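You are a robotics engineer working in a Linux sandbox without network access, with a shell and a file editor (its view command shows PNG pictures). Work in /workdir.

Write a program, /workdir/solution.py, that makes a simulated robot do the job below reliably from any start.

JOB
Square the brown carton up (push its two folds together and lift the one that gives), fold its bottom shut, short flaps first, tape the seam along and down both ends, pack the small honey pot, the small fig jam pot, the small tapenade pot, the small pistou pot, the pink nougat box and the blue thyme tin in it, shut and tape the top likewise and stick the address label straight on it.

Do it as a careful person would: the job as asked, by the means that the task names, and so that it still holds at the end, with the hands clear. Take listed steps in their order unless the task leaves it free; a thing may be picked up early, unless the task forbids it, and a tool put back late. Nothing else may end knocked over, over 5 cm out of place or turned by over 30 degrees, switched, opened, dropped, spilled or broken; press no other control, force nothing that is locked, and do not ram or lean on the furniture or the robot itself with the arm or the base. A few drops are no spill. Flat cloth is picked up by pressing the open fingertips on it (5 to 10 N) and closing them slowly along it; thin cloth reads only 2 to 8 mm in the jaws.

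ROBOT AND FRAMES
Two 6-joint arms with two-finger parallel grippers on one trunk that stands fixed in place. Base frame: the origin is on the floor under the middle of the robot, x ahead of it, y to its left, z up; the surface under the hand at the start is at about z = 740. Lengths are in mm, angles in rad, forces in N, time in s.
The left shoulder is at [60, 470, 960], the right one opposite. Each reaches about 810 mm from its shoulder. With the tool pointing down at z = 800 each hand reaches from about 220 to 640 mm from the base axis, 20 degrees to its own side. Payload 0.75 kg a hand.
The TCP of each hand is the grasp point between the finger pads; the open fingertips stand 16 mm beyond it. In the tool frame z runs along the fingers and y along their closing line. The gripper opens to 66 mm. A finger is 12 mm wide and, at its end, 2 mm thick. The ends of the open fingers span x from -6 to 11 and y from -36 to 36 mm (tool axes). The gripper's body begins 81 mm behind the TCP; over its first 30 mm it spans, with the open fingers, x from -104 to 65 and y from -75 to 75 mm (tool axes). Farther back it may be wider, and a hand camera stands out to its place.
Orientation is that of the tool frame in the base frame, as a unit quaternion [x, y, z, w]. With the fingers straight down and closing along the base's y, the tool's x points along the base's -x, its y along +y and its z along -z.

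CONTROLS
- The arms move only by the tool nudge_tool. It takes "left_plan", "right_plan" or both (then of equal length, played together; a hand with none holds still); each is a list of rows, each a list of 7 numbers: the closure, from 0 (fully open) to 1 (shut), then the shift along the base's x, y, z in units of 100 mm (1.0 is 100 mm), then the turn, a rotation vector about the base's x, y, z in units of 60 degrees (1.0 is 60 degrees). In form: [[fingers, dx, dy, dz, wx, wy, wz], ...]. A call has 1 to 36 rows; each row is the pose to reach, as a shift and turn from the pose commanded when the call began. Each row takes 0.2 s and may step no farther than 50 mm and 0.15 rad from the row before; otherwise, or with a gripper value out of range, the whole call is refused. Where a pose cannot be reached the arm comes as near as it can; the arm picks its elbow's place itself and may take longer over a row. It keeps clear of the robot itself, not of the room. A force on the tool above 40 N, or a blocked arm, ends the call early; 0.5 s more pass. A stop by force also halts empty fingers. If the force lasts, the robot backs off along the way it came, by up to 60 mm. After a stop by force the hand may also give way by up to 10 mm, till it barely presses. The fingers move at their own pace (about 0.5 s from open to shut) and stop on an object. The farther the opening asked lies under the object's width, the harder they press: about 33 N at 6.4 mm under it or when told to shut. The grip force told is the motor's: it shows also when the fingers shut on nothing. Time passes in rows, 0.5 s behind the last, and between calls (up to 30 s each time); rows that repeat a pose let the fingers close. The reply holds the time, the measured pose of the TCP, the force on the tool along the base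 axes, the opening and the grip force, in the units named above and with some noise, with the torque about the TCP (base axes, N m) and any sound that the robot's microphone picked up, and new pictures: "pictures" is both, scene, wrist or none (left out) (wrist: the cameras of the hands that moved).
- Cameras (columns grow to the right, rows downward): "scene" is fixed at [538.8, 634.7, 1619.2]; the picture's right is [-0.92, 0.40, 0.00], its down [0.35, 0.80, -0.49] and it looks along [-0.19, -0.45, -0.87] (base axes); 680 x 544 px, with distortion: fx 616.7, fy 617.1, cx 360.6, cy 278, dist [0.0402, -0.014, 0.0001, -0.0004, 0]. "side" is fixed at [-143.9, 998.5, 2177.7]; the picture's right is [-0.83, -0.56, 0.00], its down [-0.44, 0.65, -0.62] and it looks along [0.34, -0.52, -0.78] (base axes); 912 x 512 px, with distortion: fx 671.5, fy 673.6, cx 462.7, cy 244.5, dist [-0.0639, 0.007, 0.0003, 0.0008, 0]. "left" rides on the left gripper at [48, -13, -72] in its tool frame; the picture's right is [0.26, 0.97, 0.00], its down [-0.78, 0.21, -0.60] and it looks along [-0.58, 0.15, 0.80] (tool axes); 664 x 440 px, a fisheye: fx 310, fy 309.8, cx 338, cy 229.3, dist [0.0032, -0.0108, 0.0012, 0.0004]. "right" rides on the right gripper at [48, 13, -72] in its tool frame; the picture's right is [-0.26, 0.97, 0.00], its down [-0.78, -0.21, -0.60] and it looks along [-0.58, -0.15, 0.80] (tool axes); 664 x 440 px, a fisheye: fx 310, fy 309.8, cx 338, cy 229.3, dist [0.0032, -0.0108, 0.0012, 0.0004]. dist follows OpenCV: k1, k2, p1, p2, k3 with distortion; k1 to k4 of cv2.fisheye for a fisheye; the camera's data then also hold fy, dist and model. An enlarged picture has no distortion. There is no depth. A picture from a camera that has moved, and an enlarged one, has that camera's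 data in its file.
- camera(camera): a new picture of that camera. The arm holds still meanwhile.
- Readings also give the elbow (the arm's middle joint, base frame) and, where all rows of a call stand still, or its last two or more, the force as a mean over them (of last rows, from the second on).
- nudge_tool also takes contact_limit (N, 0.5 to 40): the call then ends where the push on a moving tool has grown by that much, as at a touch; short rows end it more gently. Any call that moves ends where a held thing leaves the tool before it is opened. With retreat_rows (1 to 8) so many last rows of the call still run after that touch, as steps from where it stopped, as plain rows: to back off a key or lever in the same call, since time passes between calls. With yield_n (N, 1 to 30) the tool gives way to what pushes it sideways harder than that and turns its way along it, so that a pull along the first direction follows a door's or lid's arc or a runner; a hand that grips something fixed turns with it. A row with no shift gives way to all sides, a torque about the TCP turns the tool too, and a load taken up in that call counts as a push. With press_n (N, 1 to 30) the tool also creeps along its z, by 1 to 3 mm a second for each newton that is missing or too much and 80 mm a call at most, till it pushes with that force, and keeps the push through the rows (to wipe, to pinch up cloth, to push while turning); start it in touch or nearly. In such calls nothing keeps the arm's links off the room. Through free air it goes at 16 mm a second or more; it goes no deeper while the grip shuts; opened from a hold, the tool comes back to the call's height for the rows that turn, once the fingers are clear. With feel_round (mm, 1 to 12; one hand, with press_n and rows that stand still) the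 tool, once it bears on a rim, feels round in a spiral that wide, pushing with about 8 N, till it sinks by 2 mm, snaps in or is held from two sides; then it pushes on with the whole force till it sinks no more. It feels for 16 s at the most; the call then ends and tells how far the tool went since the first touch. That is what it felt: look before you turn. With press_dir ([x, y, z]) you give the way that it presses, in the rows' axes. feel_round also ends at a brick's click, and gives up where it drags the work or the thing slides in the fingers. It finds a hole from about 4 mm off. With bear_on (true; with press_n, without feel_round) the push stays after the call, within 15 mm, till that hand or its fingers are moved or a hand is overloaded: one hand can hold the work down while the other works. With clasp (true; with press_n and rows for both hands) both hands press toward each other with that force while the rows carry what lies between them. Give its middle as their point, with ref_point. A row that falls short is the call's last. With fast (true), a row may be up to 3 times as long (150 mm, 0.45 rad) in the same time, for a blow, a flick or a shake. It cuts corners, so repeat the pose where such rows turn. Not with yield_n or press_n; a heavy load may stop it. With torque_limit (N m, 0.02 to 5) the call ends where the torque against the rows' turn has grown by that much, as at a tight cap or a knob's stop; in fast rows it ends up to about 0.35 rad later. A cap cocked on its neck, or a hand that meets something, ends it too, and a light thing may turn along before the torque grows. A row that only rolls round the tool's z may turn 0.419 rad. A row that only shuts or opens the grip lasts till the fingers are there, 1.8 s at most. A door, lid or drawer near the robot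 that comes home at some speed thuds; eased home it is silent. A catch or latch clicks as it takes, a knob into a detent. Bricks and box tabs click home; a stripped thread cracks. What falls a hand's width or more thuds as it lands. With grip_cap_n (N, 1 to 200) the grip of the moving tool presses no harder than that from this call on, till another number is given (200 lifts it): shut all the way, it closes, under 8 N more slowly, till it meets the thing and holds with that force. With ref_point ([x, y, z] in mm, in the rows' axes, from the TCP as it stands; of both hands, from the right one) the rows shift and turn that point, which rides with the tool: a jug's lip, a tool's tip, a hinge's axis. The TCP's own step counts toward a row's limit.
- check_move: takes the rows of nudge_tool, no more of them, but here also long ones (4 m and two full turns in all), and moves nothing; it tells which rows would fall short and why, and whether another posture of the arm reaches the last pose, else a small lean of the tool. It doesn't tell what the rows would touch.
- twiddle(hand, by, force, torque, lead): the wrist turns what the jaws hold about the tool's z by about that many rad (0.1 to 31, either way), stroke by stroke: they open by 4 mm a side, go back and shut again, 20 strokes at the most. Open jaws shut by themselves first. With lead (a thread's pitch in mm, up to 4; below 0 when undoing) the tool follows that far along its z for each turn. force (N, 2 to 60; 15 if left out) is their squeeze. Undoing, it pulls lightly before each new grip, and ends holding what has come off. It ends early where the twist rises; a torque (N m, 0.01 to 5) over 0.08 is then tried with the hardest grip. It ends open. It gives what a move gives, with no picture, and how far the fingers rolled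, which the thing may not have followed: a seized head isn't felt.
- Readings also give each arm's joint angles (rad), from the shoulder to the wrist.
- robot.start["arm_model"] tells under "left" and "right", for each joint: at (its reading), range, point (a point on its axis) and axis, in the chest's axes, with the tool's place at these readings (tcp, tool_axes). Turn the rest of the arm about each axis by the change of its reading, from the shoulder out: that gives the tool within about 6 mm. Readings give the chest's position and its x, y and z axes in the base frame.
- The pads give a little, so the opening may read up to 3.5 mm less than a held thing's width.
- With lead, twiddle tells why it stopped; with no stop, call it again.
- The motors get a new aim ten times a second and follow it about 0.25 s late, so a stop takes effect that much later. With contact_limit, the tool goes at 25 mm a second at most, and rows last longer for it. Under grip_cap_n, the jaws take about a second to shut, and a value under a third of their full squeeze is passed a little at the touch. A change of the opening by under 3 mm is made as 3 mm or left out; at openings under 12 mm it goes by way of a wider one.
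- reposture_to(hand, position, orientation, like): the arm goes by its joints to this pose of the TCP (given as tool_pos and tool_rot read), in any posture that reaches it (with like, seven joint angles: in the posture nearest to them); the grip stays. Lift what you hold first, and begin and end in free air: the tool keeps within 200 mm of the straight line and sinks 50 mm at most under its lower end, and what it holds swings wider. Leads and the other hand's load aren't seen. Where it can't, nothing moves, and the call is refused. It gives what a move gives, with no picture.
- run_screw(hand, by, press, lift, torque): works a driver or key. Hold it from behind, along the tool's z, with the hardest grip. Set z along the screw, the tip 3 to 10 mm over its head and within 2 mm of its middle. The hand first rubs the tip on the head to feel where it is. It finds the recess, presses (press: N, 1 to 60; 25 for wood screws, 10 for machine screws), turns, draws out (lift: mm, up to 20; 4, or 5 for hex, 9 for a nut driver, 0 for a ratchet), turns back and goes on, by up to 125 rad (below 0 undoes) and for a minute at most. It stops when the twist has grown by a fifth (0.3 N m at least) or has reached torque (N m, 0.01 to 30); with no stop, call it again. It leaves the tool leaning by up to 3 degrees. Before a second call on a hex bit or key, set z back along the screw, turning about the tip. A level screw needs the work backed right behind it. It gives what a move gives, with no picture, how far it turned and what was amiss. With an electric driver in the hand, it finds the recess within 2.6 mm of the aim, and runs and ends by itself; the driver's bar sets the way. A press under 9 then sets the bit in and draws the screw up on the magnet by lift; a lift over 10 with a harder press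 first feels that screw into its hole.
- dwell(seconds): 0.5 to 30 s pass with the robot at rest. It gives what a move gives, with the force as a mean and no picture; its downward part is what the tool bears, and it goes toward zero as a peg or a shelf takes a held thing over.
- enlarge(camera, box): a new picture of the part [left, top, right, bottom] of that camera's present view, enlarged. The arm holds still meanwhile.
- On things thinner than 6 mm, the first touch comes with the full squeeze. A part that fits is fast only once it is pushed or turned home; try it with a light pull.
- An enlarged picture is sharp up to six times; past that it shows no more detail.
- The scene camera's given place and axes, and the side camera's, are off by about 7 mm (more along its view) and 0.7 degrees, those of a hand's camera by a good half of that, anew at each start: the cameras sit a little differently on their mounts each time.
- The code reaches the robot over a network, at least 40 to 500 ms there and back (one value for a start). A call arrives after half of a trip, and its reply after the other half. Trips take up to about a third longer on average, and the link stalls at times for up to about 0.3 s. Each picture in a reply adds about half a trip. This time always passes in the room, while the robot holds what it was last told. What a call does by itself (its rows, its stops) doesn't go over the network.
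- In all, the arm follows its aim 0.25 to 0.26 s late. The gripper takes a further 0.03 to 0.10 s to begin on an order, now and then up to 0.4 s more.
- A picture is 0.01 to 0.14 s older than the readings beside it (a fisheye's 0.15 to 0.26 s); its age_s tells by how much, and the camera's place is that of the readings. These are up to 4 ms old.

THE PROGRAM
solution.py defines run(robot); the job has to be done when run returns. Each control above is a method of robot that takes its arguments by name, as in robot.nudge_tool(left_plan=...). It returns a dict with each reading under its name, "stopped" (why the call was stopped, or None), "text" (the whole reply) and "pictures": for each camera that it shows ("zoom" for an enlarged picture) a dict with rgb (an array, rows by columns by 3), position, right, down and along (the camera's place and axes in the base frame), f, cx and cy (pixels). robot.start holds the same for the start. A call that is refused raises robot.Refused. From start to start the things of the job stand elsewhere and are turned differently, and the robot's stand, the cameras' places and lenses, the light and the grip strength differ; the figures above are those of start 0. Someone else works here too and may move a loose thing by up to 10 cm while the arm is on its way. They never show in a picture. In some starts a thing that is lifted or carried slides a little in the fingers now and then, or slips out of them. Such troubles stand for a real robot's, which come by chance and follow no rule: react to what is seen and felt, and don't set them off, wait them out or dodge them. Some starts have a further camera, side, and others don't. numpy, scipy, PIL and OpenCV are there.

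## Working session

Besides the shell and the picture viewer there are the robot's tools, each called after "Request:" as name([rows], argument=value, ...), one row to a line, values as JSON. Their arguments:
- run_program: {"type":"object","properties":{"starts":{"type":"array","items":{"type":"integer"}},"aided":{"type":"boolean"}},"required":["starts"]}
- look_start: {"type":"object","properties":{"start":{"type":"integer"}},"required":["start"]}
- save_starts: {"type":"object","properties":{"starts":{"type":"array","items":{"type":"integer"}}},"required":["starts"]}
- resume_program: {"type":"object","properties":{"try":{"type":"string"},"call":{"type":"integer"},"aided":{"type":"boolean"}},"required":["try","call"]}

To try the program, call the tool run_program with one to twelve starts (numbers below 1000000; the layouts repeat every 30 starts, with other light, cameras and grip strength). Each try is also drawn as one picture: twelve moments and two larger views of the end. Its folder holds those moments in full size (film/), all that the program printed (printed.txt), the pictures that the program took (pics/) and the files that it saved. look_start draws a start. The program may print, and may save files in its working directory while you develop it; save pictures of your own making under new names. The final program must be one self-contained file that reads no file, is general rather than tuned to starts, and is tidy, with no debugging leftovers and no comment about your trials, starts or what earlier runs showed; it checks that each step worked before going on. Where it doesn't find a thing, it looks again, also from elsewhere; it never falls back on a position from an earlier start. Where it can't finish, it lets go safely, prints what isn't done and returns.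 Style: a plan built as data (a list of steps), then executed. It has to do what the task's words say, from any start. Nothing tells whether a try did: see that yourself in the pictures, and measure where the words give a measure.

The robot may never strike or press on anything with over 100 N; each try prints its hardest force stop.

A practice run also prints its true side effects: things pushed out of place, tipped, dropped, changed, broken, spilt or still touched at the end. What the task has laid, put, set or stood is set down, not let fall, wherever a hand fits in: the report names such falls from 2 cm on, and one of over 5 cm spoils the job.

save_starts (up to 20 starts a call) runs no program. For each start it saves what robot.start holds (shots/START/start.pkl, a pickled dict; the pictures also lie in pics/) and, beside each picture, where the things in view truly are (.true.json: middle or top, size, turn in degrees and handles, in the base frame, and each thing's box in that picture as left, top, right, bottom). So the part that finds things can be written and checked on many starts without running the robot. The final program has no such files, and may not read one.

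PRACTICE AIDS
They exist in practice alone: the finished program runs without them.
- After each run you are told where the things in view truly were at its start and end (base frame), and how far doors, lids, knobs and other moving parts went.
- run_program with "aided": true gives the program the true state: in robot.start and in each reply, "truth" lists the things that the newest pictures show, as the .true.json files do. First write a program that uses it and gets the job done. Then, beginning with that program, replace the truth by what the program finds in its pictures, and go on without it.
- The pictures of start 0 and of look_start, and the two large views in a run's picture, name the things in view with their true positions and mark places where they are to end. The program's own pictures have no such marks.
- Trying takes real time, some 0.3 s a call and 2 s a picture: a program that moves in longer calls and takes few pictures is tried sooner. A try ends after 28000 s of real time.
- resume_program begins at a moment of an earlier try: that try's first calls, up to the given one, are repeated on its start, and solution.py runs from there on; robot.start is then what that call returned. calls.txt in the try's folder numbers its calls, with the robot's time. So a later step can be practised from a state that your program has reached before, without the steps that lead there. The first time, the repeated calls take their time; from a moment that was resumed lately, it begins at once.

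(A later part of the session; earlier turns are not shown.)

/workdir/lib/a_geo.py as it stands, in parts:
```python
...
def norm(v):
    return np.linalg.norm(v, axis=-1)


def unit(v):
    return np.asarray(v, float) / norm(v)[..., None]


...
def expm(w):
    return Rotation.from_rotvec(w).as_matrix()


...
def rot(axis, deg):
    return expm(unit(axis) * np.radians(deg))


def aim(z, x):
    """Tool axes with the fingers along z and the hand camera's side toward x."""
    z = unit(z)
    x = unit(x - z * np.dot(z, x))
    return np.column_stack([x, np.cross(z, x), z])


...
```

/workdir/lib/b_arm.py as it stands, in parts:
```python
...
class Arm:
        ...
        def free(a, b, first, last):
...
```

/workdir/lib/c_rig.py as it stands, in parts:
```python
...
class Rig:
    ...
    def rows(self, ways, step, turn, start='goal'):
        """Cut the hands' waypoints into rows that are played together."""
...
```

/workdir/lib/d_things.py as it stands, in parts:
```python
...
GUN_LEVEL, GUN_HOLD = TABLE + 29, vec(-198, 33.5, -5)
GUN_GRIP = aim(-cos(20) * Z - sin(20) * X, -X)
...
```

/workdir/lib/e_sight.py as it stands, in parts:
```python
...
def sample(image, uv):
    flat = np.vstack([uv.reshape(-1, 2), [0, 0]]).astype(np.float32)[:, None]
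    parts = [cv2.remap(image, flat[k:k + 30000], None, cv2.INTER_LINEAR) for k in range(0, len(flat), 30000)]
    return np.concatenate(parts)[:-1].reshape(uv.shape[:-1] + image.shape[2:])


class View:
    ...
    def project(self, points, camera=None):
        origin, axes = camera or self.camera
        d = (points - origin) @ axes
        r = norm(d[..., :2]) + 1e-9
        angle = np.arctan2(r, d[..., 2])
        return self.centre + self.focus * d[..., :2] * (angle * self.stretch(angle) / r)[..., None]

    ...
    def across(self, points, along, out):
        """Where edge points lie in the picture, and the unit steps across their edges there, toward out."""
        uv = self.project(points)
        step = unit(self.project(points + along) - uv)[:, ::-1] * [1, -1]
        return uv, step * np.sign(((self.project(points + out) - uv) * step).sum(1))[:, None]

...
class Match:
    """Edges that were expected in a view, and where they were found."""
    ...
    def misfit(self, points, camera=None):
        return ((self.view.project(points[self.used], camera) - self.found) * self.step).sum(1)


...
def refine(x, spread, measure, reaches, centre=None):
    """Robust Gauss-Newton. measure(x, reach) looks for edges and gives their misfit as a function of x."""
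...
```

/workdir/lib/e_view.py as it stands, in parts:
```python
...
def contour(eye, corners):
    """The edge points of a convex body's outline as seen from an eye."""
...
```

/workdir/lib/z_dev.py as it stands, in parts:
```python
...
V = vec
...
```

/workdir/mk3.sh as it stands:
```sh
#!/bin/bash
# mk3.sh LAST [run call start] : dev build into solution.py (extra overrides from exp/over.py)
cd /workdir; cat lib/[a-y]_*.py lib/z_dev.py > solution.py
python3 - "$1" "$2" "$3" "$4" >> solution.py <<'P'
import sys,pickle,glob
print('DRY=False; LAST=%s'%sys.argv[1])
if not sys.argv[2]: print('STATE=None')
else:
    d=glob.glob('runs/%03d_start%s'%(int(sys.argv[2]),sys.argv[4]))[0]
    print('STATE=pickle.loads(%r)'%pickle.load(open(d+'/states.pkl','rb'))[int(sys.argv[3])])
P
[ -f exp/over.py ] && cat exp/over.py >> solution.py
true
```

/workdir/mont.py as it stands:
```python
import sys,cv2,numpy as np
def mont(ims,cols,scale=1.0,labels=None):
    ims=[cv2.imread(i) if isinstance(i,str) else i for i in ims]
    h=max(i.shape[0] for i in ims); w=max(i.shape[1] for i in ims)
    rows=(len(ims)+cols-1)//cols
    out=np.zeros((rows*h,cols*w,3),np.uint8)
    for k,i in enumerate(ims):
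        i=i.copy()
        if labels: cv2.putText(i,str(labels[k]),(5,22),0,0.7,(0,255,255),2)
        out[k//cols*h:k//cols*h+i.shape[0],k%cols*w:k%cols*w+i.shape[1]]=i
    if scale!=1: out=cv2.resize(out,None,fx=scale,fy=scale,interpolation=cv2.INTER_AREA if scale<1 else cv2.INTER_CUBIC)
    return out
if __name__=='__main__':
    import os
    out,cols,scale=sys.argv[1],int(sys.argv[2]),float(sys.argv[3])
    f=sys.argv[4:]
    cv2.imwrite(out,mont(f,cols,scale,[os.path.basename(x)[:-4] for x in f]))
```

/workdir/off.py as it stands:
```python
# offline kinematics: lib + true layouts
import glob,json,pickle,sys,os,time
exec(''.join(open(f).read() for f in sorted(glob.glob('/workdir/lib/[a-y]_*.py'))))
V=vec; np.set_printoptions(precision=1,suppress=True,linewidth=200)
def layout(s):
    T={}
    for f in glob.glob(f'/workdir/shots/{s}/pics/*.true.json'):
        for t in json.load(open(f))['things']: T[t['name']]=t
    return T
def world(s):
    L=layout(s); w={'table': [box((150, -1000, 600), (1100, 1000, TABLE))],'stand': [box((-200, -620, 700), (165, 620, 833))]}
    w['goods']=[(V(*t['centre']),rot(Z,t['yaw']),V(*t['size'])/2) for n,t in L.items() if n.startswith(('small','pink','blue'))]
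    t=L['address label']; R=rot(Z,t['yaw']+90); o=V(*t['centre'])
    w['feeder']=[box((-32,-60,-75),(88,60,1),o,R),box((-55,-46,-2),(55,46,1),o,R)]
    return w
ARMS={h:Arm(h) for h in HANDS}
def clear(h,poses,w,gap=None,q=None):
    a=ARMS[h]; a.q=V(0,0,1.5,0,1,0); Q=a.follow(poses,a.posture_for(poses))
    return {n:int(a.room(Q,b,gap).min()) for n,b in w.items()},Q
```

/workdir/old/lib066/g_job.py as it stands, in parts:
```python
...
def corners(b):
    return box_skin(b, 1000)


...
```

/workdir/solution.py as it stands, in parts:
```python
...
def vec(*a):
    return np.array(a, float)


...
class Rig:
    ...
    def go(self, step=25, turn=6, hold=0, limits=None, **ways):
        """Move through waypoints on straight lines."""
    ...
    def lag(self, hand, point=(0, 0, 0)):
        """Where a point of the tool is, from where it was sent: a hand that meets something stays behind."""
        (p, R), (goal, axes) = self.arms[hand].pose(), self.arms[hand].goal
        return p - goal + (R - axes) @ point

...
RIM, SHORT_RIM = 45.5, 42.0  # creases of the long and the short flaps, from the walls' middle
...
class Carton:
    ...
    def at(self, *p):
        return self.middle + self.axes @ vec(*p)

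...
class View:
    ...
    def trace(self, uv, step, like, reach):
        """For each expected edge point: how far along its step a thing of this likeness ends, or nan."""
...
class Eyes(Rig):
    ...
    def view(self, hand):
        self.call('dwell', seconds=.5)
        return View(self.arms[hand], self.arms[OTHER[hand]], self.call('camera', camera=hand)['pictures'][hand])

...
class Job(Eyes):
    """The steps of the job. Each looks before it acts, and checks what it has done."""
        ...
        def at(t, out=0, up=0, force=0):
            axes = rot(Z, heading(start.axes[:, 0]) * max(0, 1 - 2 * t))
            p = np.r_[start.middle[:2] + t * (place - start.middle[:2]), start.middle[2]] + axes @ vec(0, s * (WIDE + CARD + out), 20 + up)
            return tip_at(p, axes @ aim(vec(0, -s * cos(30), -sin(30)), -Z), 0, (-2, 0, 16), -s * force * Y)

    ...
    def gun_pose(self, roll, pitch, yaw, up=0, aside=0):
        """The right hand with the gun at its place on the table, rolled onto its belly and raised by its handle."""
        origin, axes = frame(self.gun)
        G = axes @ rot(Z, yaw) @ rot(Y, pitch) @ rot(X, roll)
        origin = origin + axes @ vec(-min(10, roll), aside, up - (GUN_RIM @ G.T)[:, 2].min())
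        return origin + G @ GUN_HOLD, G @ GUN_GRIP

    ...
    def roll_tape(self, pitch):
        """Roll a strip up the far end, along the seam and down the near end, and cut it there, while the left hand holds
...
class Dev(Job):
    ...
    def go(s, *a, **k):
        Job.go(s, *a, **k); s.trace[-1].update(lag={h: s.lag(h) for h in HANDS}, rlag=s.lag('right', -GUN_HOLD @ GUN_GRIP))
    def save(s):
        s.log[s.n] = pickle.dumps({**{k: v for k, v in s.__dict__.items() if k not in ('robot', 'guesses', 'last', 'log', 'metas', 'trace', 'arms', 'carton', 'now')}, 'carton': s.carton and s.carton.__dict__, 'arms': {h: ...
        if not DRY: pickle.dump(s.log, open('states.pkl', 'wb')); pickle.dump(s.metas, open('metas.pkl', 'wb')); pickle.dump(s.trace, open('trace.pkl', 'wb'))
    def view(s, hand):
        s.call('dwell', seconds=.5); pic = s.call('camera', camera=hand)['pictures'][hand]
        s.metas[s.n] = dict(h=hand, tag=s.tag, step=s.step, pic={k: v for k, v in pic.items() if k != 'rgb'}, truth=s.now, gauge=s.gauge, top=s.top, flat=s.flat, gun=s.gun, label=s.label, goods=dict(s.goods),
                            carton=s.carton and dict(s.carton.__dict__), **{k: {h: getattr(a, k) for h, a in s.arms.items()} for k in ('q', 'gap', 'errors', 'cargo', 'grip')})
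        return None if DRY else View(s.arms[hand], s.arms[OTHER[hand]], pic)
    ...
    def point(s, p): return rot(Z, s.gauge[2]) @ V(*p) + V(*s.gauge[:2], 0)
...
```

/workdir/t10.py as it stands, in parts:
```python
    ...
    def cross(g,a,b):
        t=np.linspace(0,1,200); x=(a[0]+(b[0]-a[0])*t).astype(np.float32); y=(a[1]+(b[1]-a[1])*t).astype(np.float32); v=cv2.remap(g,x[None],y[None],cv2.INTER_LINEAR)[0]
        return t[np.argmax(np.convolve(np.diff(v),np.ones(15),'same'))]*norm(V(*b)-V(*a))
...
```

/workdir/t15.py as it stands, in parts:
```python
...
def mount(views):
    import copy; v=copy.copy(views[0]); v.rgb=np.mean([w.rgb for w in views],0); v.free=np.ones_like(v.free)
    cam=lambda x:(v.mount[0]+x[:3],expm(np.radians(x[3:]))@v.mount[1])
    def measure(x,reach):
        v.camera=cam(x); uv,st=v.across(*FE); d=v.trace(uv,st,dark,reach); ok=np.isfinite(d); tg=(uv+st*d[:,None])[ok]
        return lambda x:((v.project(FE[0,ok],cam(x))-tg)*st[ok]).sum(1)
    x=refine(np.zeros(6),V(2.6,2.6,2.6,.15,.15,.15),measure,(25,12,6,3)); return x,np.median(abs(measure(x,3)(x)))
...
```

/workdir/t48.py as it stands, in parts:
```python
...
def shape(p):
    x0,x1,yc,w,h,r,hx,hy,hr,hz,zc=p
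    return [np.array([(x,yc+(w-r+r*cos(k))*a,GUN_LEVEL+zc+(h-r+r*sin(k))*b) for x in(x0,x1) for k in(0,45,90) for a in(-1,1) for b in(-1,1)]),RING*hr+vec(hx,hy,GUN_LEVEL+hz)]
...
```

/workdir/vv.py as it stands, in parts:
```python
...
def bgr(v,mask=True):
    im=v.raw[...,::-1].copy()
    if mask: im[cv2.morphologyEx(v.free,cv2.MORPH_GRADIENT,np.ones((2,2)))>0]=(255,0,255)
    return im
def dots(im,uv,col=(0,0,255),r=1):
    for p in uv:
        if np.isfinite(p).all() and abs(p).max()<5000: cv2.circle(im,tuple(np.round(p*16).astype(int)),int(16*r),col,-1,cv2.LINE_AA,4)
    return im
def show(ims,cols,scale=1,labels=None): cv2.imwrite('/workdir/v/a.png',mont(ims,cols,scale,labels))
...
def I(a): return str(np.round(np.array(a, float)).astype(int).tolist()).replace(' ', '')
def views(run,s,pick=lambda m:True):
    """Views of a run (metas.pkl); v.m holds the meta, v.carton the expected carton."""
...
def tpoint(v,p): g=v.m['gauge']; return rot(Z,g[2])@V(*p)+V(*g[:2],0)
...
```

Request:
resume_program(try="073_start2", call=504, aided=true)

```text
start 2: the program ran to its end; ended at 1157 s after 57 calls; force stops 0; side effects: pc gun is still touched; picture: runs/076_start2/film.png
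truly, at the start (base frame, mm): brown carton middle [457.0, 126.0, 742.0], turned -86.0 degrees; small honey pot middle [547.0, 310.0, 769.0], turned 156.0 degrees; brown carton inside top [417.0, 123.0, 838.0], turned -86.0 degrees; small fig jam pot middle [467.0, 345.0, 769.0], turned 156.0 degrees; small tapenade pot middle [580.0, 385.0, 769.0], turned 156.0 degrees; small pistou pot middle [500.0, 420.0, 769.0], turned 156.0 degrees; pink nougat box middle [613.0, 460.0, 762.0], turned 156.0 degrees; blue thyme tin middle [532.0, 495.0, 765.0], turned 156.0 degrees; address label middle [564.0, -255.0, 815.0], turned -95.0 degrees; brown carton back bottom flap middle [376.0, -70.0, 752.0], turned to 0.0 degrees (shut 90.0, open 0.0); brown carton back wall middle [470.0, -64.0, 752.0], turned to 178.0 degrees (shut 90.0, open 0.0); brown carton left bottom flap middle [366.0, 130.0, 749.0], turned to 0.0 degrees (shut 90.0, open 0.0); brown carton front bottom flap middle [363.0, 119.0, 742.0], turned to 0.0 degrees (shut 90.0, open 0.0); brown carton left wall middle [456.0, 136.0, 749.0], turned to 2.0 degrees (shut 90.0, open 0.0); preserves board middle [540.0, 403.0, 744.0], turned 156.0 degrees; brown carton back top flap middle [563.0, -57.0, 752.0], turned to 0.0 degrees (shut 90.0, open 0.0)
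truly, at the end (base frame, mm): brown carton middle [508.0, 8.0, 787.0], turned 48.0 degrees; small honey pot middle [655.0, -27.0, 768.0], turned 163.0 degrees; brown carton inside top [580.0, -57.0, 748.0], turned 48.0 degrees; small fig jam pot middle [606.0, 16.0, 768.0], turned -156.0 degrees; small tapenade pot middle [622.0, -73.0, 768.0], turned 64.0 degrees; small pistou pot middle [563.0, -20.0, 768.0], turned -158.0 degrees; pink nougat box middle [563.0, -120.0, 761.0], turned 135.0 degrees; blue thyme tin middle [519.0, -78.0, 764.0], turned 136.0 degrees; address label middle [564.0, -255.0, 815.0], turned -95.0 degrees; red tape gun middle [546.0, -377.0, 956.0], turned 34.0 degrees; brown carton front top flap middle [536.0, -17.0, 864.0], turned to 50.6 degrees (shut 90.0, open 0.0); brown carton front bottom flap middle [544.0, -25.0, 742.0], turned to 90.0 degrees (shut 90.0, open 0.0); brown carton left top flap middle [541.0, -97.0, 830.0], turned to 89.0 degrees (shut 90.0, open 0.0); brown carton right top flap middle [622.0, -12.0, 830.0], turned to 88.8 degrees (shut 90.0, open 0.0); brown carton left wall middle [511.0, -134.0, 787.0], turned to 88.0 degrees (shut 90.0, open 0.0); brown carton left bottom flap middle [542.0, -97.0, 745.0], turned to 89.8 degrees (shut 90.0, open 0.0)
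truly, parts that move: brown carton back bottom flap turns from 90 (shut) to 0 (open) degrees: 0 at the start, 0 to 90.3 on the way, 90 at the end; brown carton back wall turns from 90 (shut) to 0 (open) degrees: 178 at the start, 45 to 178 on the way, 92 at the end; brown carton left bottom flap turns from 90 (shut) to 0 (open) degrees: 0 at the start, 0 to 126.3 on the way, 89.8 at the end; brown carton front bottom flap turns from 90 (shut) to 0 (open) degrees: 0 at the start, -1.9 to 90.3 on the way, 90 at the end; brown carton left wall turns from 90 (shut) to 0 (open) degrees: 2 at the start, 2 to 135 on the way, 88 at the end; brown carton back top flap turns from 90 (shut) to 0 (open) degrees: 0 at the start, -0.7 to 90.3 on the way, 53.2 at the end; brown carton left top flap turns from 90 (shut) to 0 (open) degrees: 0 at the start, 0 to 105.1 on the way, 89 at the end; brown carton front top flap turns from 90 (shut) to 0 (open) degrees: 0 at the start, -0.3 to 90.3 on the way, 50.6 at the end
25#504
```

```bash
cd /workdir; python3 - <<'E'
from vv import *
vs=views(76,2,lambda m:m['tag']=='gunhand'); print(len(vs))
show([bgr(vs[k],False) for k in (2,3,6,13)],2,1)
E
```

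```text
18
```

View /workdir/v/a.png

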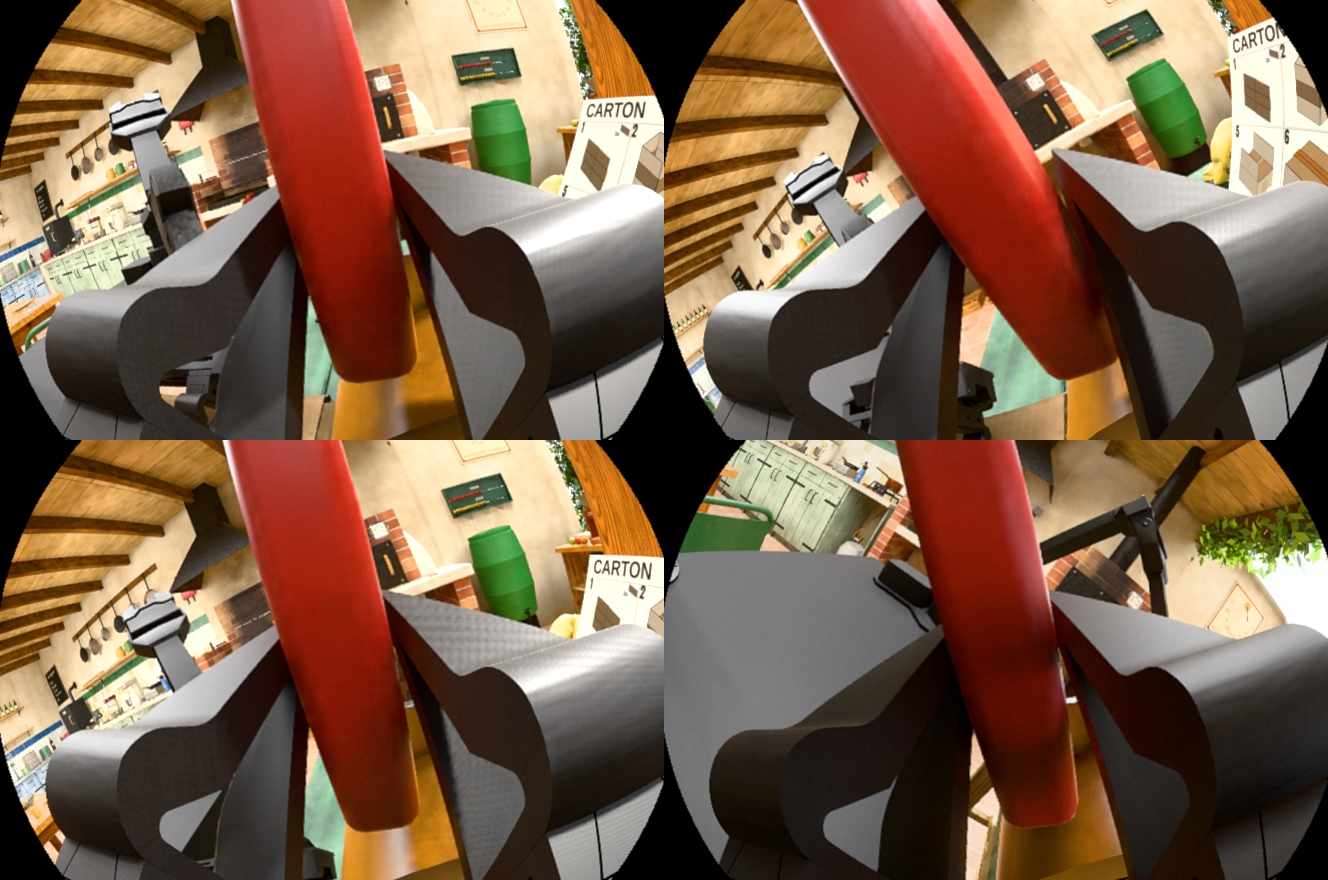

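```bash
cd /workdir && cat > t52.py <<'E'
from vv import *
def truth_inhand(v):
    k=v.m['truth'].get('red tape gun'); p,R=v.arm.pose(); G=R@GUN_GRIP.T
    if not k: return None
    h=tpoint(v,k['handles'][0]); d=unit(tpoint(v,k['centre'])-h); w=unit(G[:,2]-d*(G[:,2]@d)); u=rot(w,-10.36)@d; r=h+234.5*u-33.5*np.cross(w,u)
    uu=G.T@u; return np.r_[G.T@(r-p)+GUN_HOLD, np.degrees(np.arcsin(uu[2])), np.degrees(np.arctan2(uu[1],uu[0]))]
def body(sec=((11,12),(8.6,17.9),(2.8,20.3)),x0=-165.7): return np.array([(x, 33 + y * a, z * b) for x in (-292, x0) for y, z in sec for a in (-1, 1) for b in (-1, 1)])
def pose(v,x):
    p,R=v.arm.pose(); G=R@GUN_GRIP.T; A=G@expm(np.radians(x[3:])); return p+G@x[:3]-A@GUN_HOLD,A
def fit(v,B,x=np.zeros(6),reaches=(40,25,14,8,5,3,3)):
    M=[]
    def measure(x,reach):
        o,A=pose(v,x); own=contour((v.camera[0]-o)@A,B); e=own@A.T; e[0]+=o
        M.append(Match(v,e,red,reach)); M[-1].own=own
        def f(x): o,A=pose(v,x); return M[-1].misfit(own[0]@A.T+o)
        return f
    x=refine(x,V(10,2,5,1,6,8),measure,reaches,np.zeros(6)); return x,M[-1]
if __name__=='__main__':
    vs=views(76,2,lambda m:m['tag']=='gunhand'); ims=[]
    for k,v in enumerate(vs):
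        v.free[:]=1; x,m=fit(v,body()); t=truth_inhand(v); o,A=pose(v,x); p,R=v.arm.pose(); G=R@GUN_GRIP.T
        print(k,np.round(x,1),I(G.T@(o-p)+GUN_HOLD),None if t is None else I(t),'%.2f %d'%(m.share,m.count))
        im=bgr(v,False); dots(im,v.project(m.own[0]@A.T+o),(255,0,0),1.5); dots(im,m.found,(0,255,0),1.5); ims.append(im[:,100:520])
    show([ims[k] for k in (2,3,13)],3,1)
E
python3 t52.py
```

```text
0 [-4.   1.1  0.9 -0.1  0.1 -0.4] [-4,0,1] [0,-1,-1,0,-1] 0.78 37
1 [-3.7  0.8  0.8 -0.   0.2 -0.4] [-4,-1,0] [0,0,-1,0,0] 0.81 37
2 [-0.6 -0.5 -0.   0.1  1.8 -0.4] [-1,-2,-6] [3,-2,-5,-2,0] 0.87 38
3 [-1.9 -0.2  3.7  0.2  5.7 16.9] [-1,59,-16] [8,63,-13,-4,18] 0.72 46
4 [-2.4  0.   4.3  0.2  6.  18.5] [-3,65,-16] [7,67,-14,-4,19] 0.72 47
5 [-2.4 -0.   4.3  0.2  6.1 19.6] [-3,68,-17] [7,70,-12,-4,19] 0.74 47
6 [ 4.4 -0.7 -0.7  0.1  3.1  1.3] [5,4,-12] [11,1,-23,-6,1] 0.73 41
7 [ 2.5 -1.2 -0.5  0.1  3.1 -4.8] [-1,-18,-11] [5,-22,-23,-6,-6] 0.72 39
8 [ 3.6 -1.4 -0.9  0.1  3.6 -5.1] [0,-19,-13] [5,-22,-23,-6,-6] 0.68 40
9 [ 2.6 -1.6 -0.9  0.1  3.7 -2.1] [1,-9,-14] [7,-11,-22,-6,-3] 0.68 40
10 [ 2.5 -1.4 -0.3  0.1  3.  -2. ] [1,-8,-11] [7,-11,-20,-5,-2] 0.75 40
11 [ 3.3 -1.3 -1.   0.1  4.9 -2.5] [1,-10,-18] [6,-11,-27,-7,-3] 0.78 40
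12 [ 4.7  0.1 -2.1  0.   6.6 -1.5] [3,-5,-25] [7,-4,-26,-7,-1] 0.85 40
13 [ 4.   0.2 -1.6  0.   6.3 -1.6] [2,-5,-23] [7,-6,-26,-7,-2] 0.75 40
14 [  6.   -1.5  -3.    0.1   8.5 -17.3] [-14,-59,-31] [-10,-58,-43,-11,-17] 0.76 41
15 [  6.   -1.7  -2.8   0.1   8.3 -18.2] [-16,-62,-30] [-10,-61,-41,-11,-18] 0.75 40
16 [  6.4  -1.9  -3.1   0.1   8.7 -18.4] [-16,-62,-32] [-12,-64,-44,-12,-19] 0.78 41
17 [  6.1  -1.8  -2.9   0.1   8.6 -18.9] [-17,-64,-31] [-13,-66,-42,-11,-19] 0.83 41
```

View /workdir/v/a.png

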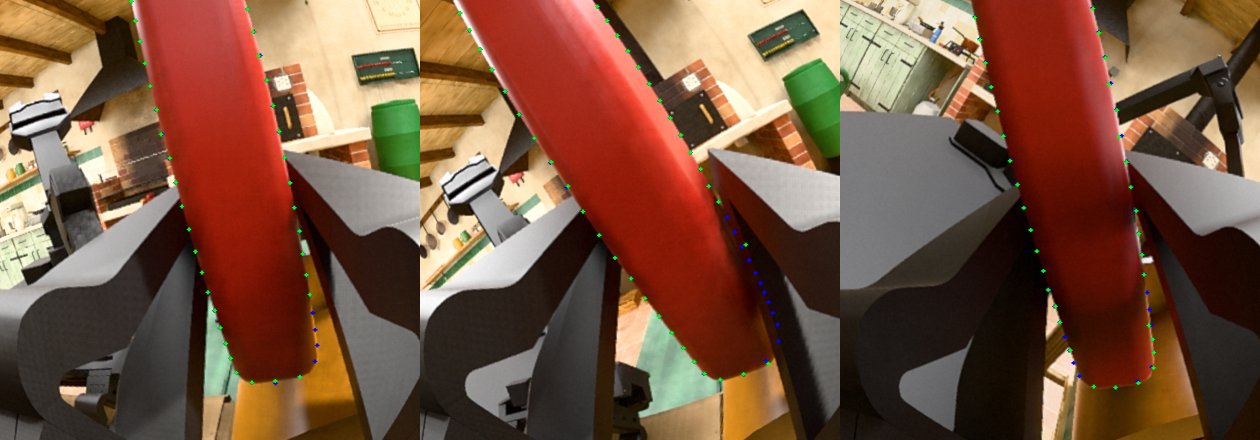

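```bash
cd /workdir && cat > t53.py <<'E'
from t52 import *
def strip(v,o,A,own,half=14):
    e=own@A.T; e[0]+=o; uv,step=v.across(*e); s=np.arange(-half,half+.1,.5); line=uv[:,None]+step[:,None]*s[:,None]
    im=sample(v.raw[...,::-1].astype(np.float32),line).astype(np.uint8); im[::6,len(s)//2]=(255,255,0); return im
vs=views(76,2,lambda m:m['tag']=='gunhand'); rows=[]
for k in (1,2,6,8,10,12,13):
    v=vs[k]; v.free[:]=1; x,m=fit(v,body()); o,A=pose(v,x); eye=(v.camera[0]-o)@A; own=contour(eye,body()); parts=[]
    for s in (-1,1):
        side=own[:,(abs(own[1,:,0])>.9)&(np.sign(own[2,:,1])==s)]; p=side[:,0]; us=np.arange(-262,-166,.25); e=np.repeat(p[:,None],len(us),1); e[0,:,0]=us
        parts+=[strip(v,o,A,e),np.zeros((len(us),3,3),np.uint8)]
        if k==1: print(p[0],eye)
    rows.append(np.hstack(parts+[np.zeros((len(us),8,3),np.uint8)]))
cv2.imwrite('v/a.png',cv2.resize(np.hstack(rows),None,fx=1.4,fy=1.4))
E
python3 t53.py
```

```text
[-168.2   22.    12. ] [-214.6   41.    71.8]
[-289.5   44.    12. ] [-214.6   41.    71.8]
```

View /workdir/v/a.png

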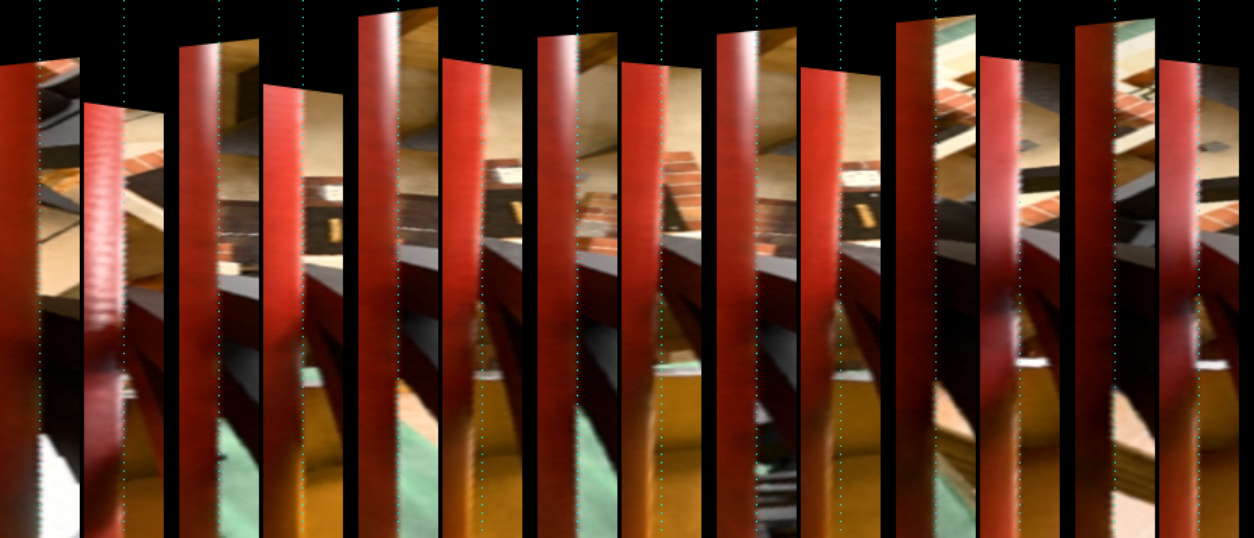

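```bash
cd /workdir && cat > exp/over.py <<'E'
def exper(self):
    carton, top = self.carton, RIM + 2 + 12; off = np.zeros(3)
    def roller(x, z, y=0, down=0, nod=-5, pitch=100):
        G = carton.axes @ rot(X, nod) @ rot(Y, pitch) @ rot(X, 90)
        reach, force = -G @ GUN_HOLD, carton.axes @ vec(0, 0, -down)
        return carton.at(x, y + off[1], top + z + off[2]) - reach, G @ GUN_GRIP, None, np.r_[force, np.cross(reach, force) / 1000]
    def true():
        t = self.trace[-1]; k = t['truth'].get('red tape gun'); p, R = t['pose']['right']; G = R @ GUN_GRIP.T
        h = self.point(k['handles'][0]); d = unit(self.point(k['centre']) - h); w = unit(G[:, 2] - d * (G[:, 2] @ d)); u = rot(w, -10.36) @ d; r = h + 234.5 * u - 33.5 * np.cross(w, u)
        return (r - carton.at(0, 0, top)) @ carton.axes
    def heard(): return ' '.join(e[7:] for e in self.trace[-1]['extra'] if 'heard' in e)
    def say(tag): print(tag, I(true()), 'Fz %.1f' % self.trace[-1]['force']['right'][2], heard(), end=' | ')
    self.go(right=[self.gun_pose(85, 40, -5, 200, 200), roller(70, 90)], step=20)
    off[1:] = -20, 12
    self.go(right=[roller(70, 25)], step=6); off[1] -= true()[1]
    self.go(right=[roller(70, 0), roller(70, 0, down=5)], step=6)
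    off[2] += self.lag('right', -GUN_HOLD @ GUN_GRIP)[2]; print('off', off)
    self.go(right=[roller(70, 0), roller(70, 110)]); say('lift'); print()
    for y, down, z in [(0, 0, 16), (0, 0, 0), (0, 1, 0), (0, 2, 0), (0, 3, 0), (0, 4, 0), (0, 0, 3), (9, 5, 0), (12, 5, 0), (15, 5, 0), (-9, 5, 0), (-12, 5, 0), (-15, 5, 0)]:
        self.go(right=[roller(70, 20, y)]); off[1] -= true()[1] - y; self.tag = 'gunhand'; self.view('right')
        self.go(right=[roller(70, z, y), roller(70, z, y, down)], step=6); say(f'y{y} F{down}')
        self.go(right=roller(0, z, y, down), step=8); say('')
        self.go(right=roller(-70, z, y, down), step=8); say('')
        self.go(right=[roller(-70, z, y), roller(-70, 110, y), roller(70, 110, y)]); print(heard())
Dev.put_gun = exper
E
./mk3.sh 26 73 508 20; python3 -c "import ast;ast.parse(open('solution.py').read())"
```

```text
(no output)
```

Request:
resume_program(try="073_start20", call=508, aided=true)

```text
start 20: the program ran to its end; ended at 1238 s after 95 calls; force stops 0; side effects: pc gun is still touched; picture: runs/077_start20/film.png
truly, at the start (base frame, mm): brown carton middle [397.0, 91.0, 742.0], turned -82.0 degrees; small honey pot middle [548.0, 367.0, 769.0], turned -95.0 degrees; brown carton inside top [358.0, 86.0, 838.0], turned -82.0 degrees; small fig jam pot middle [541.0, 279.0, 769.0], turned -95.0 degrees; small tapenade pot middle [467.0, 374.0, 769.0], turned -95.0 degrees; small pistou pot middle [459.0, 286.0, 769.0], turned -95.0 degrees; pink nougat box middle [385.0, 381.0, 762.0], turned -95.0 degrees; blue thyme tin middle [378.0, 293.0, 765.0], turned -95.0 degrees; address label middle [519.0, -304.0, 815.0], turned -85.0 degrees; brown carton back bottom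 flap middle [329.0, -109.0, 752.0], turned to 0.0 degrees (shut 90.0, open 0.0); brown carton back wall middle [422.0, -97.0, 752.0], turned to 178.0 degrees (shut 90.0, open 0.0); brown carton left bottom flap middle [307.0, 89.0, 749.0], turned to 0.0 degrees (shut 90.0, open 0.0); brown carton front bottom flap middle [304.0, 79.0, 742.0], turned to 0.0 degrees (shut 90.0, open 0.0); brown carton left wall middle [396.0, 101.0, 749.0], turned to 2.0 degrees (shut 90.0, open 0.0); brown carton back top flap middle [515.0, -85.0, 752.0], turned to 0.0 degrees (shut 90.0, open 0.0); preserves board middle [463.0, 330.0, 744.0], turned -95.0 degrees
truly, at the end (base frame, mm): brown carton middle [402.0, 71.0, 787.0], turned 0.0 degrees; small honey pot middle [477.0, -61.0, 768.0], turned -134.0 degrees; brown carton inside top [402.0, -26.0, 748.0], turned 0.0 degrees; small fig jam pot middle [472.0, 7.0, 768.0], turned -55.0 degrees; small tapenade pot middle [414.0, -68.0, 768.0], turned -107.0 degrees; small pistou pot middle [414.0, 10.0, 768.0], turned -34.0 degrees; pink nougat box middle [342.0, -54.0, 761.0], turned -90.0 degrees; blue thyme tin middle [345.0, 3.0, 764.0], turned -91.0 degrees; address label middle [519.0, -304.0, 815.0], turned -85.0 degrees; red tape gun middle [545.0, -40.0, 1085.0], turned -177.0 degrees; brown carton right top flap middle [464.0, -28.0, 829.0], turned to 89.8 degrees (shut 90.0, open 0.0); brown carton right wall middle [512.0, -26.0, 787.0], turned to 88.0 degrees (shut 90.0, open 0.0); brown carton front top flap middle [402.0, 23.0, 833.0], turned to 90.0 degrees (shut 90.0, open 0.0); brown carton front bottom flap middle [402.0, 23.0, 742.0], turned to 90.0 degrees (shut 90.0, open 0.0); brown carton back top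 flap middle [408.0, -75.0, 833.0], turned to 90.0 degrees (shut 90.0, open 0.0); brown carton left top flap middle [346.0, -24.0, 829.0], turned to 89.8 degrees (shut 90.0, open 0.0)
truly, parts that move: brown carton back bottom flap turns from 90 (shut) to 0 (open) degrees: 0 at the start, 0 to 90.3 on the way, 90 at the end; brown carton back wall turns from 90 (shut) to 0 (open) degrees: 178 at the start, 45 to 178 on the way, 92 at the end; brown carton left bottom flap turns from 90 (shut) to 0 (open) degrees: 0 at the start, 0 to 124.8 on the way, 89.8 at the end; brown carton front bottom flap turns from 90 (shut) to 0 (open) degrees: 0 at the start, -2.3 to 90.3 on the way, 90 at the end; brown carton left wall turns from 90 (shut) to 0 (open) degrees: 2 at the start, 2 to 135 on the way, 88 at the end; brown carton back top flap turns from 90 (shut) to 0 (open) degrees: 0 at the start, -0.9 to 90.3 on the way, 90 at the end; brown carton left top flap turns from 90 (shut) to 0 (open) degrees: 0 at the start, 0 to 106.1 on the way, 89.8 at the end; brown carton front top flap turns from 90 (shut) to 0 (open) degrees: 0 at the start, 0 to 90.3 on the way, 90 at the end
26#508 off [  0.  -24.4  11.3]
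lift [60,-2,108] Fz -10.2 snap | 
y0 F0 [62,0,15] Fz -0.3  |  [-10,1,15] Fz -8.3  |  [-82,2,16] Fz -9.0  | 
y0 F0 [62,2,0] Fz 0.0  |  [-10,3,0] Fz -8.9 rip |  [-77,2,1] Fz -9.5 snap | 
y0 F1 [62,-1,0] Fz 0.3 rip |  [-8,0,0] Fz -7.5  |  [-77,0,0] Fz -7.6 snap | 
y0 F2 [63,0,0] Fz 3.0 rip |  [-6,1,1] Fz -5.4  |  [-78,1,1] Fz -7.1 snap | 
y0 F3 [62,2,0] Fz 2.3 rip |  [-7,4,1] Fz -4.4  |  [-76,3,1] Fz -5.3 snap | 
y0 F4 [62,0,0] Fz 3.5 rip |  [-5,-2,1] Fz -3.6 rip, rip |  [-76,2,1] Fz -4.7 rip | snap
y0 F0 [62,-2,2] Fz -1.6  |  [-11,2,3] Fz -8.2  |  [-82,1,4] Fz -8.4  | 
y9 F5 [60,8,0] Fz 3.2 rip |  [-3,7,0] Fz -3.2 rip |  [-74,9,1] Fz -2.0 rip, rip | snap
y12 F5 [62,12,0] Fz 2.8 rip |  [-4,12,1] Fz -2.5 rip, rip |  [-75,10,1] Fz -3.1 rip, rip | snap
y15 F5 [62,18,0] Fz 3.5  |  [-3,17,1] Fz -3.0  |  [-74,17,1] Fz -3.1  | 
y-9 F5 [59,-7,0] Fz 4.4 rip |  [-4,-8,0] Fz -3.4 rip, rip |  [-74,-6,1] Fz -3.0 rip, rip | snap
y-12 F5 [60,-10,0] Fz 3.5 rip |  [-4,-11,1] Fz -2.6 rip, rip |  [-73,-10,1] Fz -3.1 rip | snap
y-15 F5 [61,-13,0] Fz 2.5 rip |  [-5,-11,1] Fz -2.8 rip, rip |  [-72,-12,1] Fz -3.2 rip | snap
[end] #603 1238s
```

```bash
cd /workdir; cat > t54.py <<'E'
from t52 import *
def contour2(eye, corners, step):
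    middle = corners.mean(0)
    seen = (corners - eye) @ aim(middle - eye, X + Y)
    hull = corners[cv2.convexHull(np.float32(1000 * seen[:, :2] / seen[:, 2:]), returnPoints=False)[:, 0]]
    parts = []
    for a, b in zip(hull, np.roll(hull, -1, 0)):
        count = round(norm(b - a) / step)
        for p in a + np.outer((np.arange(count) + .5) / max(count, 1), b - a):
            out = unit(np.cross(p - eye, b - a))
            parts.append([p, unit(b - a), out * np.sign(out @ (p - middle))])
    return np.stack(parts, 1)
def anything(rgb): return np.ones(rgb.shape[:-1])
def fit2(v,B,x=np.zeros(6),reaches=(40,25,14,8,5,4,4,3,3),sp=V(10,2,5,1,6,8)):
    M=[]
    def measure(x,reach):
        o,A=pose(v,x); own=contour2((v.camera[0]-o)@A,B,1); e=own@A.T; e[0]+=o
        M.append(Match(v,e,red if reach>5 else anything,reach)); M[-1].own=own
        def f(x): o,A=pose(v,x); return M[-1].misfit(own[0]@A.T+o)
        return f
    x=refine(x,sp,measure,reaches,np.zeros(6)); return x,M[-1]
if __name__=='__main__':
  for run,s in ((76,2),(77,20)):
    vs=views(run,s,lambda m:m['tag']=='gunhand'); ims=[]
    for k,v in enumerate(vs):
        v.free[:]=1; x,m=fit2(v,body()); t=truth_inhand(v); o,A=pose(v,x); p,R=v.arm.pose(); G=R@GUN_GRIP.T; r=G.T@(o-p)+GUN_HOLD
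        print(k,np.round(x,1),I(r),'err',None if t is None else I(r-t[:3]),'%.2f %d'%(m.share,m.count))
E
python3 t54.py
```

```text
0 [-4.   1.1  0.8 -0.1  0.1 -0.4] [-4,0,1] err [-4,1,2] 0.84 191
1 [-4.   0.8  0.9 -0.1 -0.  -0.5] [-4,-1,1] err [-4,-1,2] 0.86 191
2 [-0.7 -0.6 -0.1  0.   2.  -0.5] [-1,-2,-7] err [-4,-1,-2] 0.84 198
3 [-2.2 -0.2  3.9  0.2  5.5 17. ] [-1,59,-15] err [-9,-4,-3] 0.72 233
4 [-11.2  -0.4  11.9   0.1  -3.9  22.8] [-15,79,25] err [-22,12,39] 0.61 179
5 [-11.6  -0.6  12.3   0.1  -2.8  23.6] [-15,81,22] err [-22,12,34] 0.64 180
6 [ 6.4 -1.1 -2.2  0.1  6.   0.3] [6,0,-23] err [-5,-1,0] 0.86 213
7 [ 5.2 -1.9 -2.3  0.2  5.6 -5.5] [1,-21,-22] err [-4,1,1] 0.87 209
8 [ 5.2 -1.9 -2.4  0.2  5.7 -5.7] [0,-21,-22] err [-4,1,1] 0.87 208
9 [ 4.5 -2.  -2.1  0.2  5.5 -2.7] [2,-11,-21] err [-5,0,1] 0.87 207
10 [ 4.3 -2.  -1.8  0.1  5.5 -2.8] [2,-12,-21] err [-5,-1,-1] 0.86 207
11 [ 4.6 -1.8 -2.4  0.1  7.1 -3.2] [2,-13,-27] err [-5,-1,0] 0.93 207
12 [ 4.9  0.1 -2.3  0.1  6.9 -1.6] [3,-6,-26] err [-4,-1,0] 0.92 208
13 [ 4.7  0.1 -2.1  0.   6.8 -1.6] [3,-5,-26] err [-4,0,0] 0.87 208
14 [  6.9  -1.8  -3.5   0.1   9.3 -17.3] [-14,-59,-34] err [-4,-1,8] 0.77 211
15 [  7.2  -2.1  -3.6   0.2   9.4 -18.2] [-15,-62,-35] err [-5,-1,7] 0.80 210
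16 [  7.2  -2.3  -3.6   0.2   9.6 -18.5] [-16,-63,-35] err [-3,1,9] 0.84 211
17 [  6.7  -2.1  -3.2   0.1   8.9 -19. ] [-17,-65,-33] err [-4,1,9] 0.86 210
0 [  1.    3.6   3.3  -0.3   0.6 -13.7] [-12,-42,1] err [-23,-36,27] 0.16 195
1 [ 8.  -1.  -6.4 -0.1  8.2 -2.1] [5,-8,-34] err [-5,-3,-8] 0.90 253
2 [ 8.1 -1.  -6.4 -0.   8.3 -2. ] [6,-8,-35] err [-5,-2,-12] 0.91 254
3 [ 8.2 -0.9 -6.3  0.1  8.3 -1.9] [6,-7,-35] err [-5,-3,-9] 0.91 254
4 [ 8.5 -1.  -6.5  0.   8.2 -1.8] [6,-7,-35] err [-5,-2,-11] 0.90 254
5 [ 8.  -1.1 -6.3 -0.   8.2 -1.9] [6,-8,-34] err [-5,-3,-11] 0.89 253
6 [-2.9  2.2  4.  -0.2 -3.4  2.2] [-2,10,16] err [-12,17,39] 0.71 193
7 [ 8.1 -1.4 -6.1 -0.   7.5 -2.1] [6,-9,-32] err [-5,-4,-9] 0.89 253
8 [ 7.6 -1.1 -5.9 -0.   7.7 -2.1] [5,-8,-32] err [-5,-4,-11] 0.92 253
9 [ 7.6 -1.  -5.8 -0.2  7.4 -2.3] [5,-9,-31] err [-5,-5,-9] 0.90 252
10 [ 8.  -1.2 -6.  -0.1  7.3 -2.3] [5,-9,-31] err [-5,-4,-11] 0.91 252
11 [ 7.7 -1.1 -5.7 -0.1  7.3 -2.3] [5,-9,-31] err [-5,-4,-11] 0.91 253
12 [ 7.5 -1.1 -5.9  0.   7.  -2.4] [5,-9,-30] err [-5,-5,-10] 0.90 252
```

```bash
cd /workdir && cat > t53.py <<'E'
from t54 import *
def strip(v,o,A,own,half=10):
    e=own@A.T; e[0]+=o; uv,step=v.across(*e); s=np.arange(-half,half+.1,.25); line=uv[:,None]+step[:,None]*s[:,None]
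    im=sample(v.raw[...,::-1].astype(np.float32),line).astype(np.uint8); im[::6,len(s)//2]=(255,255,0); return im
vs=views(76,2,lambda m:m['tag']=='gunhand'); v2=views(77,20,lambda m:m['tag']=='gunhand'); rows=[]
for v in (vs[6],v2[3]):
    v.free[:]=1; x,m=fit2(v,body()); o,A=pose(v,x); eye=(v.camera[0]-o)@A; own=contour(eye,body()); parts=[]; print(v.arm.errors,v.focus,v.dist,v.mount[0])
    for s in (-1,1):
        side=own[:,(abs(own[1,:,0])>.9)&(np.sign(own[2,:,1])==s)]; p=side[:,0]; us=np.arange(-270,-160,.25); e=np.repeat(p[:,None],len(us),1); e[0,:,0]=us
        parts+=[strip(v,o,A,e),np.zeros((len(us),3,3),np.uint8)]
    im=bgr(v,False); dots(im,m.found,(0,255,0),.8)
    rows.append(np.hstack(parts+[im[:,120:520]]))
cv2.imwrite('v/a.png',cv2.resize(np.hstack(rows),None,fx=1.2,fy=1.2))
E
python3 t53.py
```

```text
[-0.5 -0.2  0.4  1.7 -0.9  3.1  2.2  1.9 -1.1 -0.1 -0.1 -0.1 -4.  -5.1  5.9  0.1 -0.  -0.2] [310.  309.8] [ 0. -0.  0.  0.] [ 48.8  12.3 -71.4]
[ 1.1 -0.  -0.2 -4.5  1.2 -2.8 -1.7  1.3 -2.2 -0.4 -0.1  0.2 -4.  -0.1  3.9 -0.5 -0.3 -0.1] [310.  309.8] [ 0. -0.  0.  0.] [ 49.1  12.8 -71.7]
```

View /workdir/v/a.png

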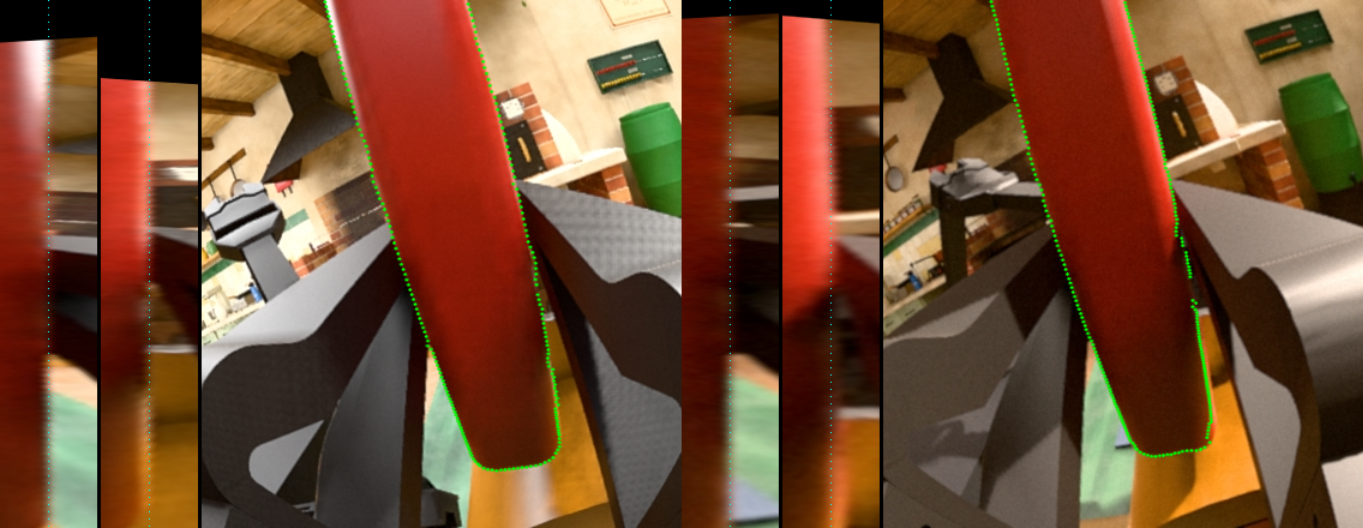

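```bash
cd /workdir && cat > exp/over.py <<'E'
def rt(self, pitch):
    count = [0]
    def go(*a, **k):
        Dev.go(self, *a, **k); count[0] += 1
        if count[0] in (2, 4, 6, 9, 11, 12, 13, 15):
            self.tag = 'gunhand'; self.view('right'); self.tag = 'gunleft'; self.view('left')
    self.tag = 'gunhand'; self.view('right')
    self.go = go
    try: Job.roll_tape(self, pitch)
    finally: del self.go
    g = G; g.save(); raise SystemExit
Dev.roll_tape = rt
_run = run
def run(robot):
    try: _run(robot)
    except SystemExit: pass
E
./mk3.sh 25 73 189 5; python3 -c "import ast;ast.parse(open('solution.py').read())"
```

```text
(no output)
```

Request:
resume_program(try="073_start5", call=189, aided=true)

```text
start 5: the program ran to its end; ended at 439 s after 55 calls; force stops 0; side effects: pc gun is still touched; picture: runs/078_start5/film.png
truly, at the start (base frame, mm): brown carton middle [437.0, 124.0, 742.0], turned -67.0 degrees; small honey pot middle [541.0, 444.0, 769.0], turned -106.0 degrees; brown carton inside top [401.0, 108.0, 838.0], turned -67.0 degrees; small fig jam pot middle [517.0, 359.0, 769.0], turned -106.0 degrees; small tapenade pot middle [462.0, 466.0, 769.0], turned -106.0 degrees; small pistou pot middle [438.0, 381.0, 769.0], turned -106.0 degrees; pink nougat box middle [383.0, 488.0, 762.0], turned -106.0 degrees; blue thyme tin middle [359.0, 404.0, 765.0], turned -106.0 degrees; address label middle [542.0, -265.0, 815.0], turned -90.0 degrees; brown carton left bottom flap middle [351.0, 98.0, 749.0], turned to 0.0 degrees (shut 90.0, open 0.0); brown carton front bottom flap middle [351.0, 87.0, 742.0], turned to 0.0 degrees (shut 90.0, open 0.0); brown carton back bottom flap middle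 [426.0, -88.0, 752.0], turned to 0.0 degrees (shut 90.0, open 0.0); brown carton left wall middle [433.0, 133.0, 749.0], turned to 2.0 degrees (shut 90.0, open 0.0); brown carton right bottom flap middle [433.0, -95.0, 745.0], turned to -0.0 degrees (shut 90.0, open 0.0); preserves board middle [450.0, 424.0, 744.0], turned -106.0 degrees; brown carton back wall middle [512.0, -51.0, 752.0], turned to 178.0 degrees (shut 90.0, open 0.0)
truly, at the end (base frame, mm): brown carton middle [390.0, 57.0, 881.0], turned -179.0 degrees; small honey pot middle [541.0, 444.0, 769.0], turned -106.0 degrees; brown carton inside top [392.0, -40.0, 921.0], turned -179.0 degrees; small fig jam pot middle [517.0, 359.0, 769.0], turned -106.0 degrees; small tapenade pot middle [462.0, 466.0, 769.0], turned -106.0 degrees; small pistou pot middle [438.0, 381.0, 769.0], turned -106.0 degrees; pink nougat box middle [383.0, 488.0, 762.0], turned -106.0 degrees; blue thyme tin middle [359.0, 404.0, 765.0], turned -106.0 degrees; address label middle [542.0, -265.0, 815.0], turned -90.0 degrees; brown carton front bottom flap middle [391.0, 8.0, 927.0], turned to 90.0 degrees (shut 90.0, open 0.0); red tape gun middle [554.0, -420.0, 960.0], turned -8.0 degrees; brown carton right bottom flap middle [331.0, -43.0, 923.0], turned to 89.9 degrees (shut 90.0, open 0.0); brown carton left bottom flap middle [448.0, -38.0, 923.0], turned to 89.9 degrees (shut 90.0, open 0.0); brown carton back bottom flap middle [388.0, -89.0, 927.0], turned to 90.1 degrees (shut 90.0, open 0.0); brown carton right wall middle [283.0, -43.0, 881.0], turned to 88.4 degrees (shut 90.0, open 0.0); brown carton left wall middle [497.0, -38.0, 881.0], turned to 88.4 degrees (shut 90.0, open 0.0)
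truly, parts that move: brown carton left bottom flap turns from 90 (shut) to 0 (open) degrees: 0 at the start, 0 to 125.7 on the way, 89.9 at the end; brown carton front bottom flap turns from 90 (shut) to 0 (open) degrees: 0 at the start, -1.6 to 90.2 on the way, 90 at the end; brown carton back bottom flap turns from 90 (shut) to 0 (open) degrees: 0 at the start, 0 to 90.3 on the way, 90.1 at the end; brown carton left wall turns from 90 (shut) to 0 (open) degrees: 2 at the start, 2 to 135 on the way, 88.4 at the end; brown carton right bottom flap turns from 90 (shut) to 0 (open) degrees: -0 at the start, -0.1 to 123.6 on the way, 89.9 at the end; brown carton back wall turns from 90 (shut) to 0 (open) degrees: 178 at the start, 45 to 178 on the way, 91.6 at the end; brown carton back top flap turns from 90 (shut) to 0 (open) degrees: 0 at the start, -1.1 to 0.6 on the way, -1 at the end; brown carton left top flap turns from 90 (shut) to 0 (open) degrees: 0 at the start, 0 to 0 on the way, 0 at the end
9#189
```

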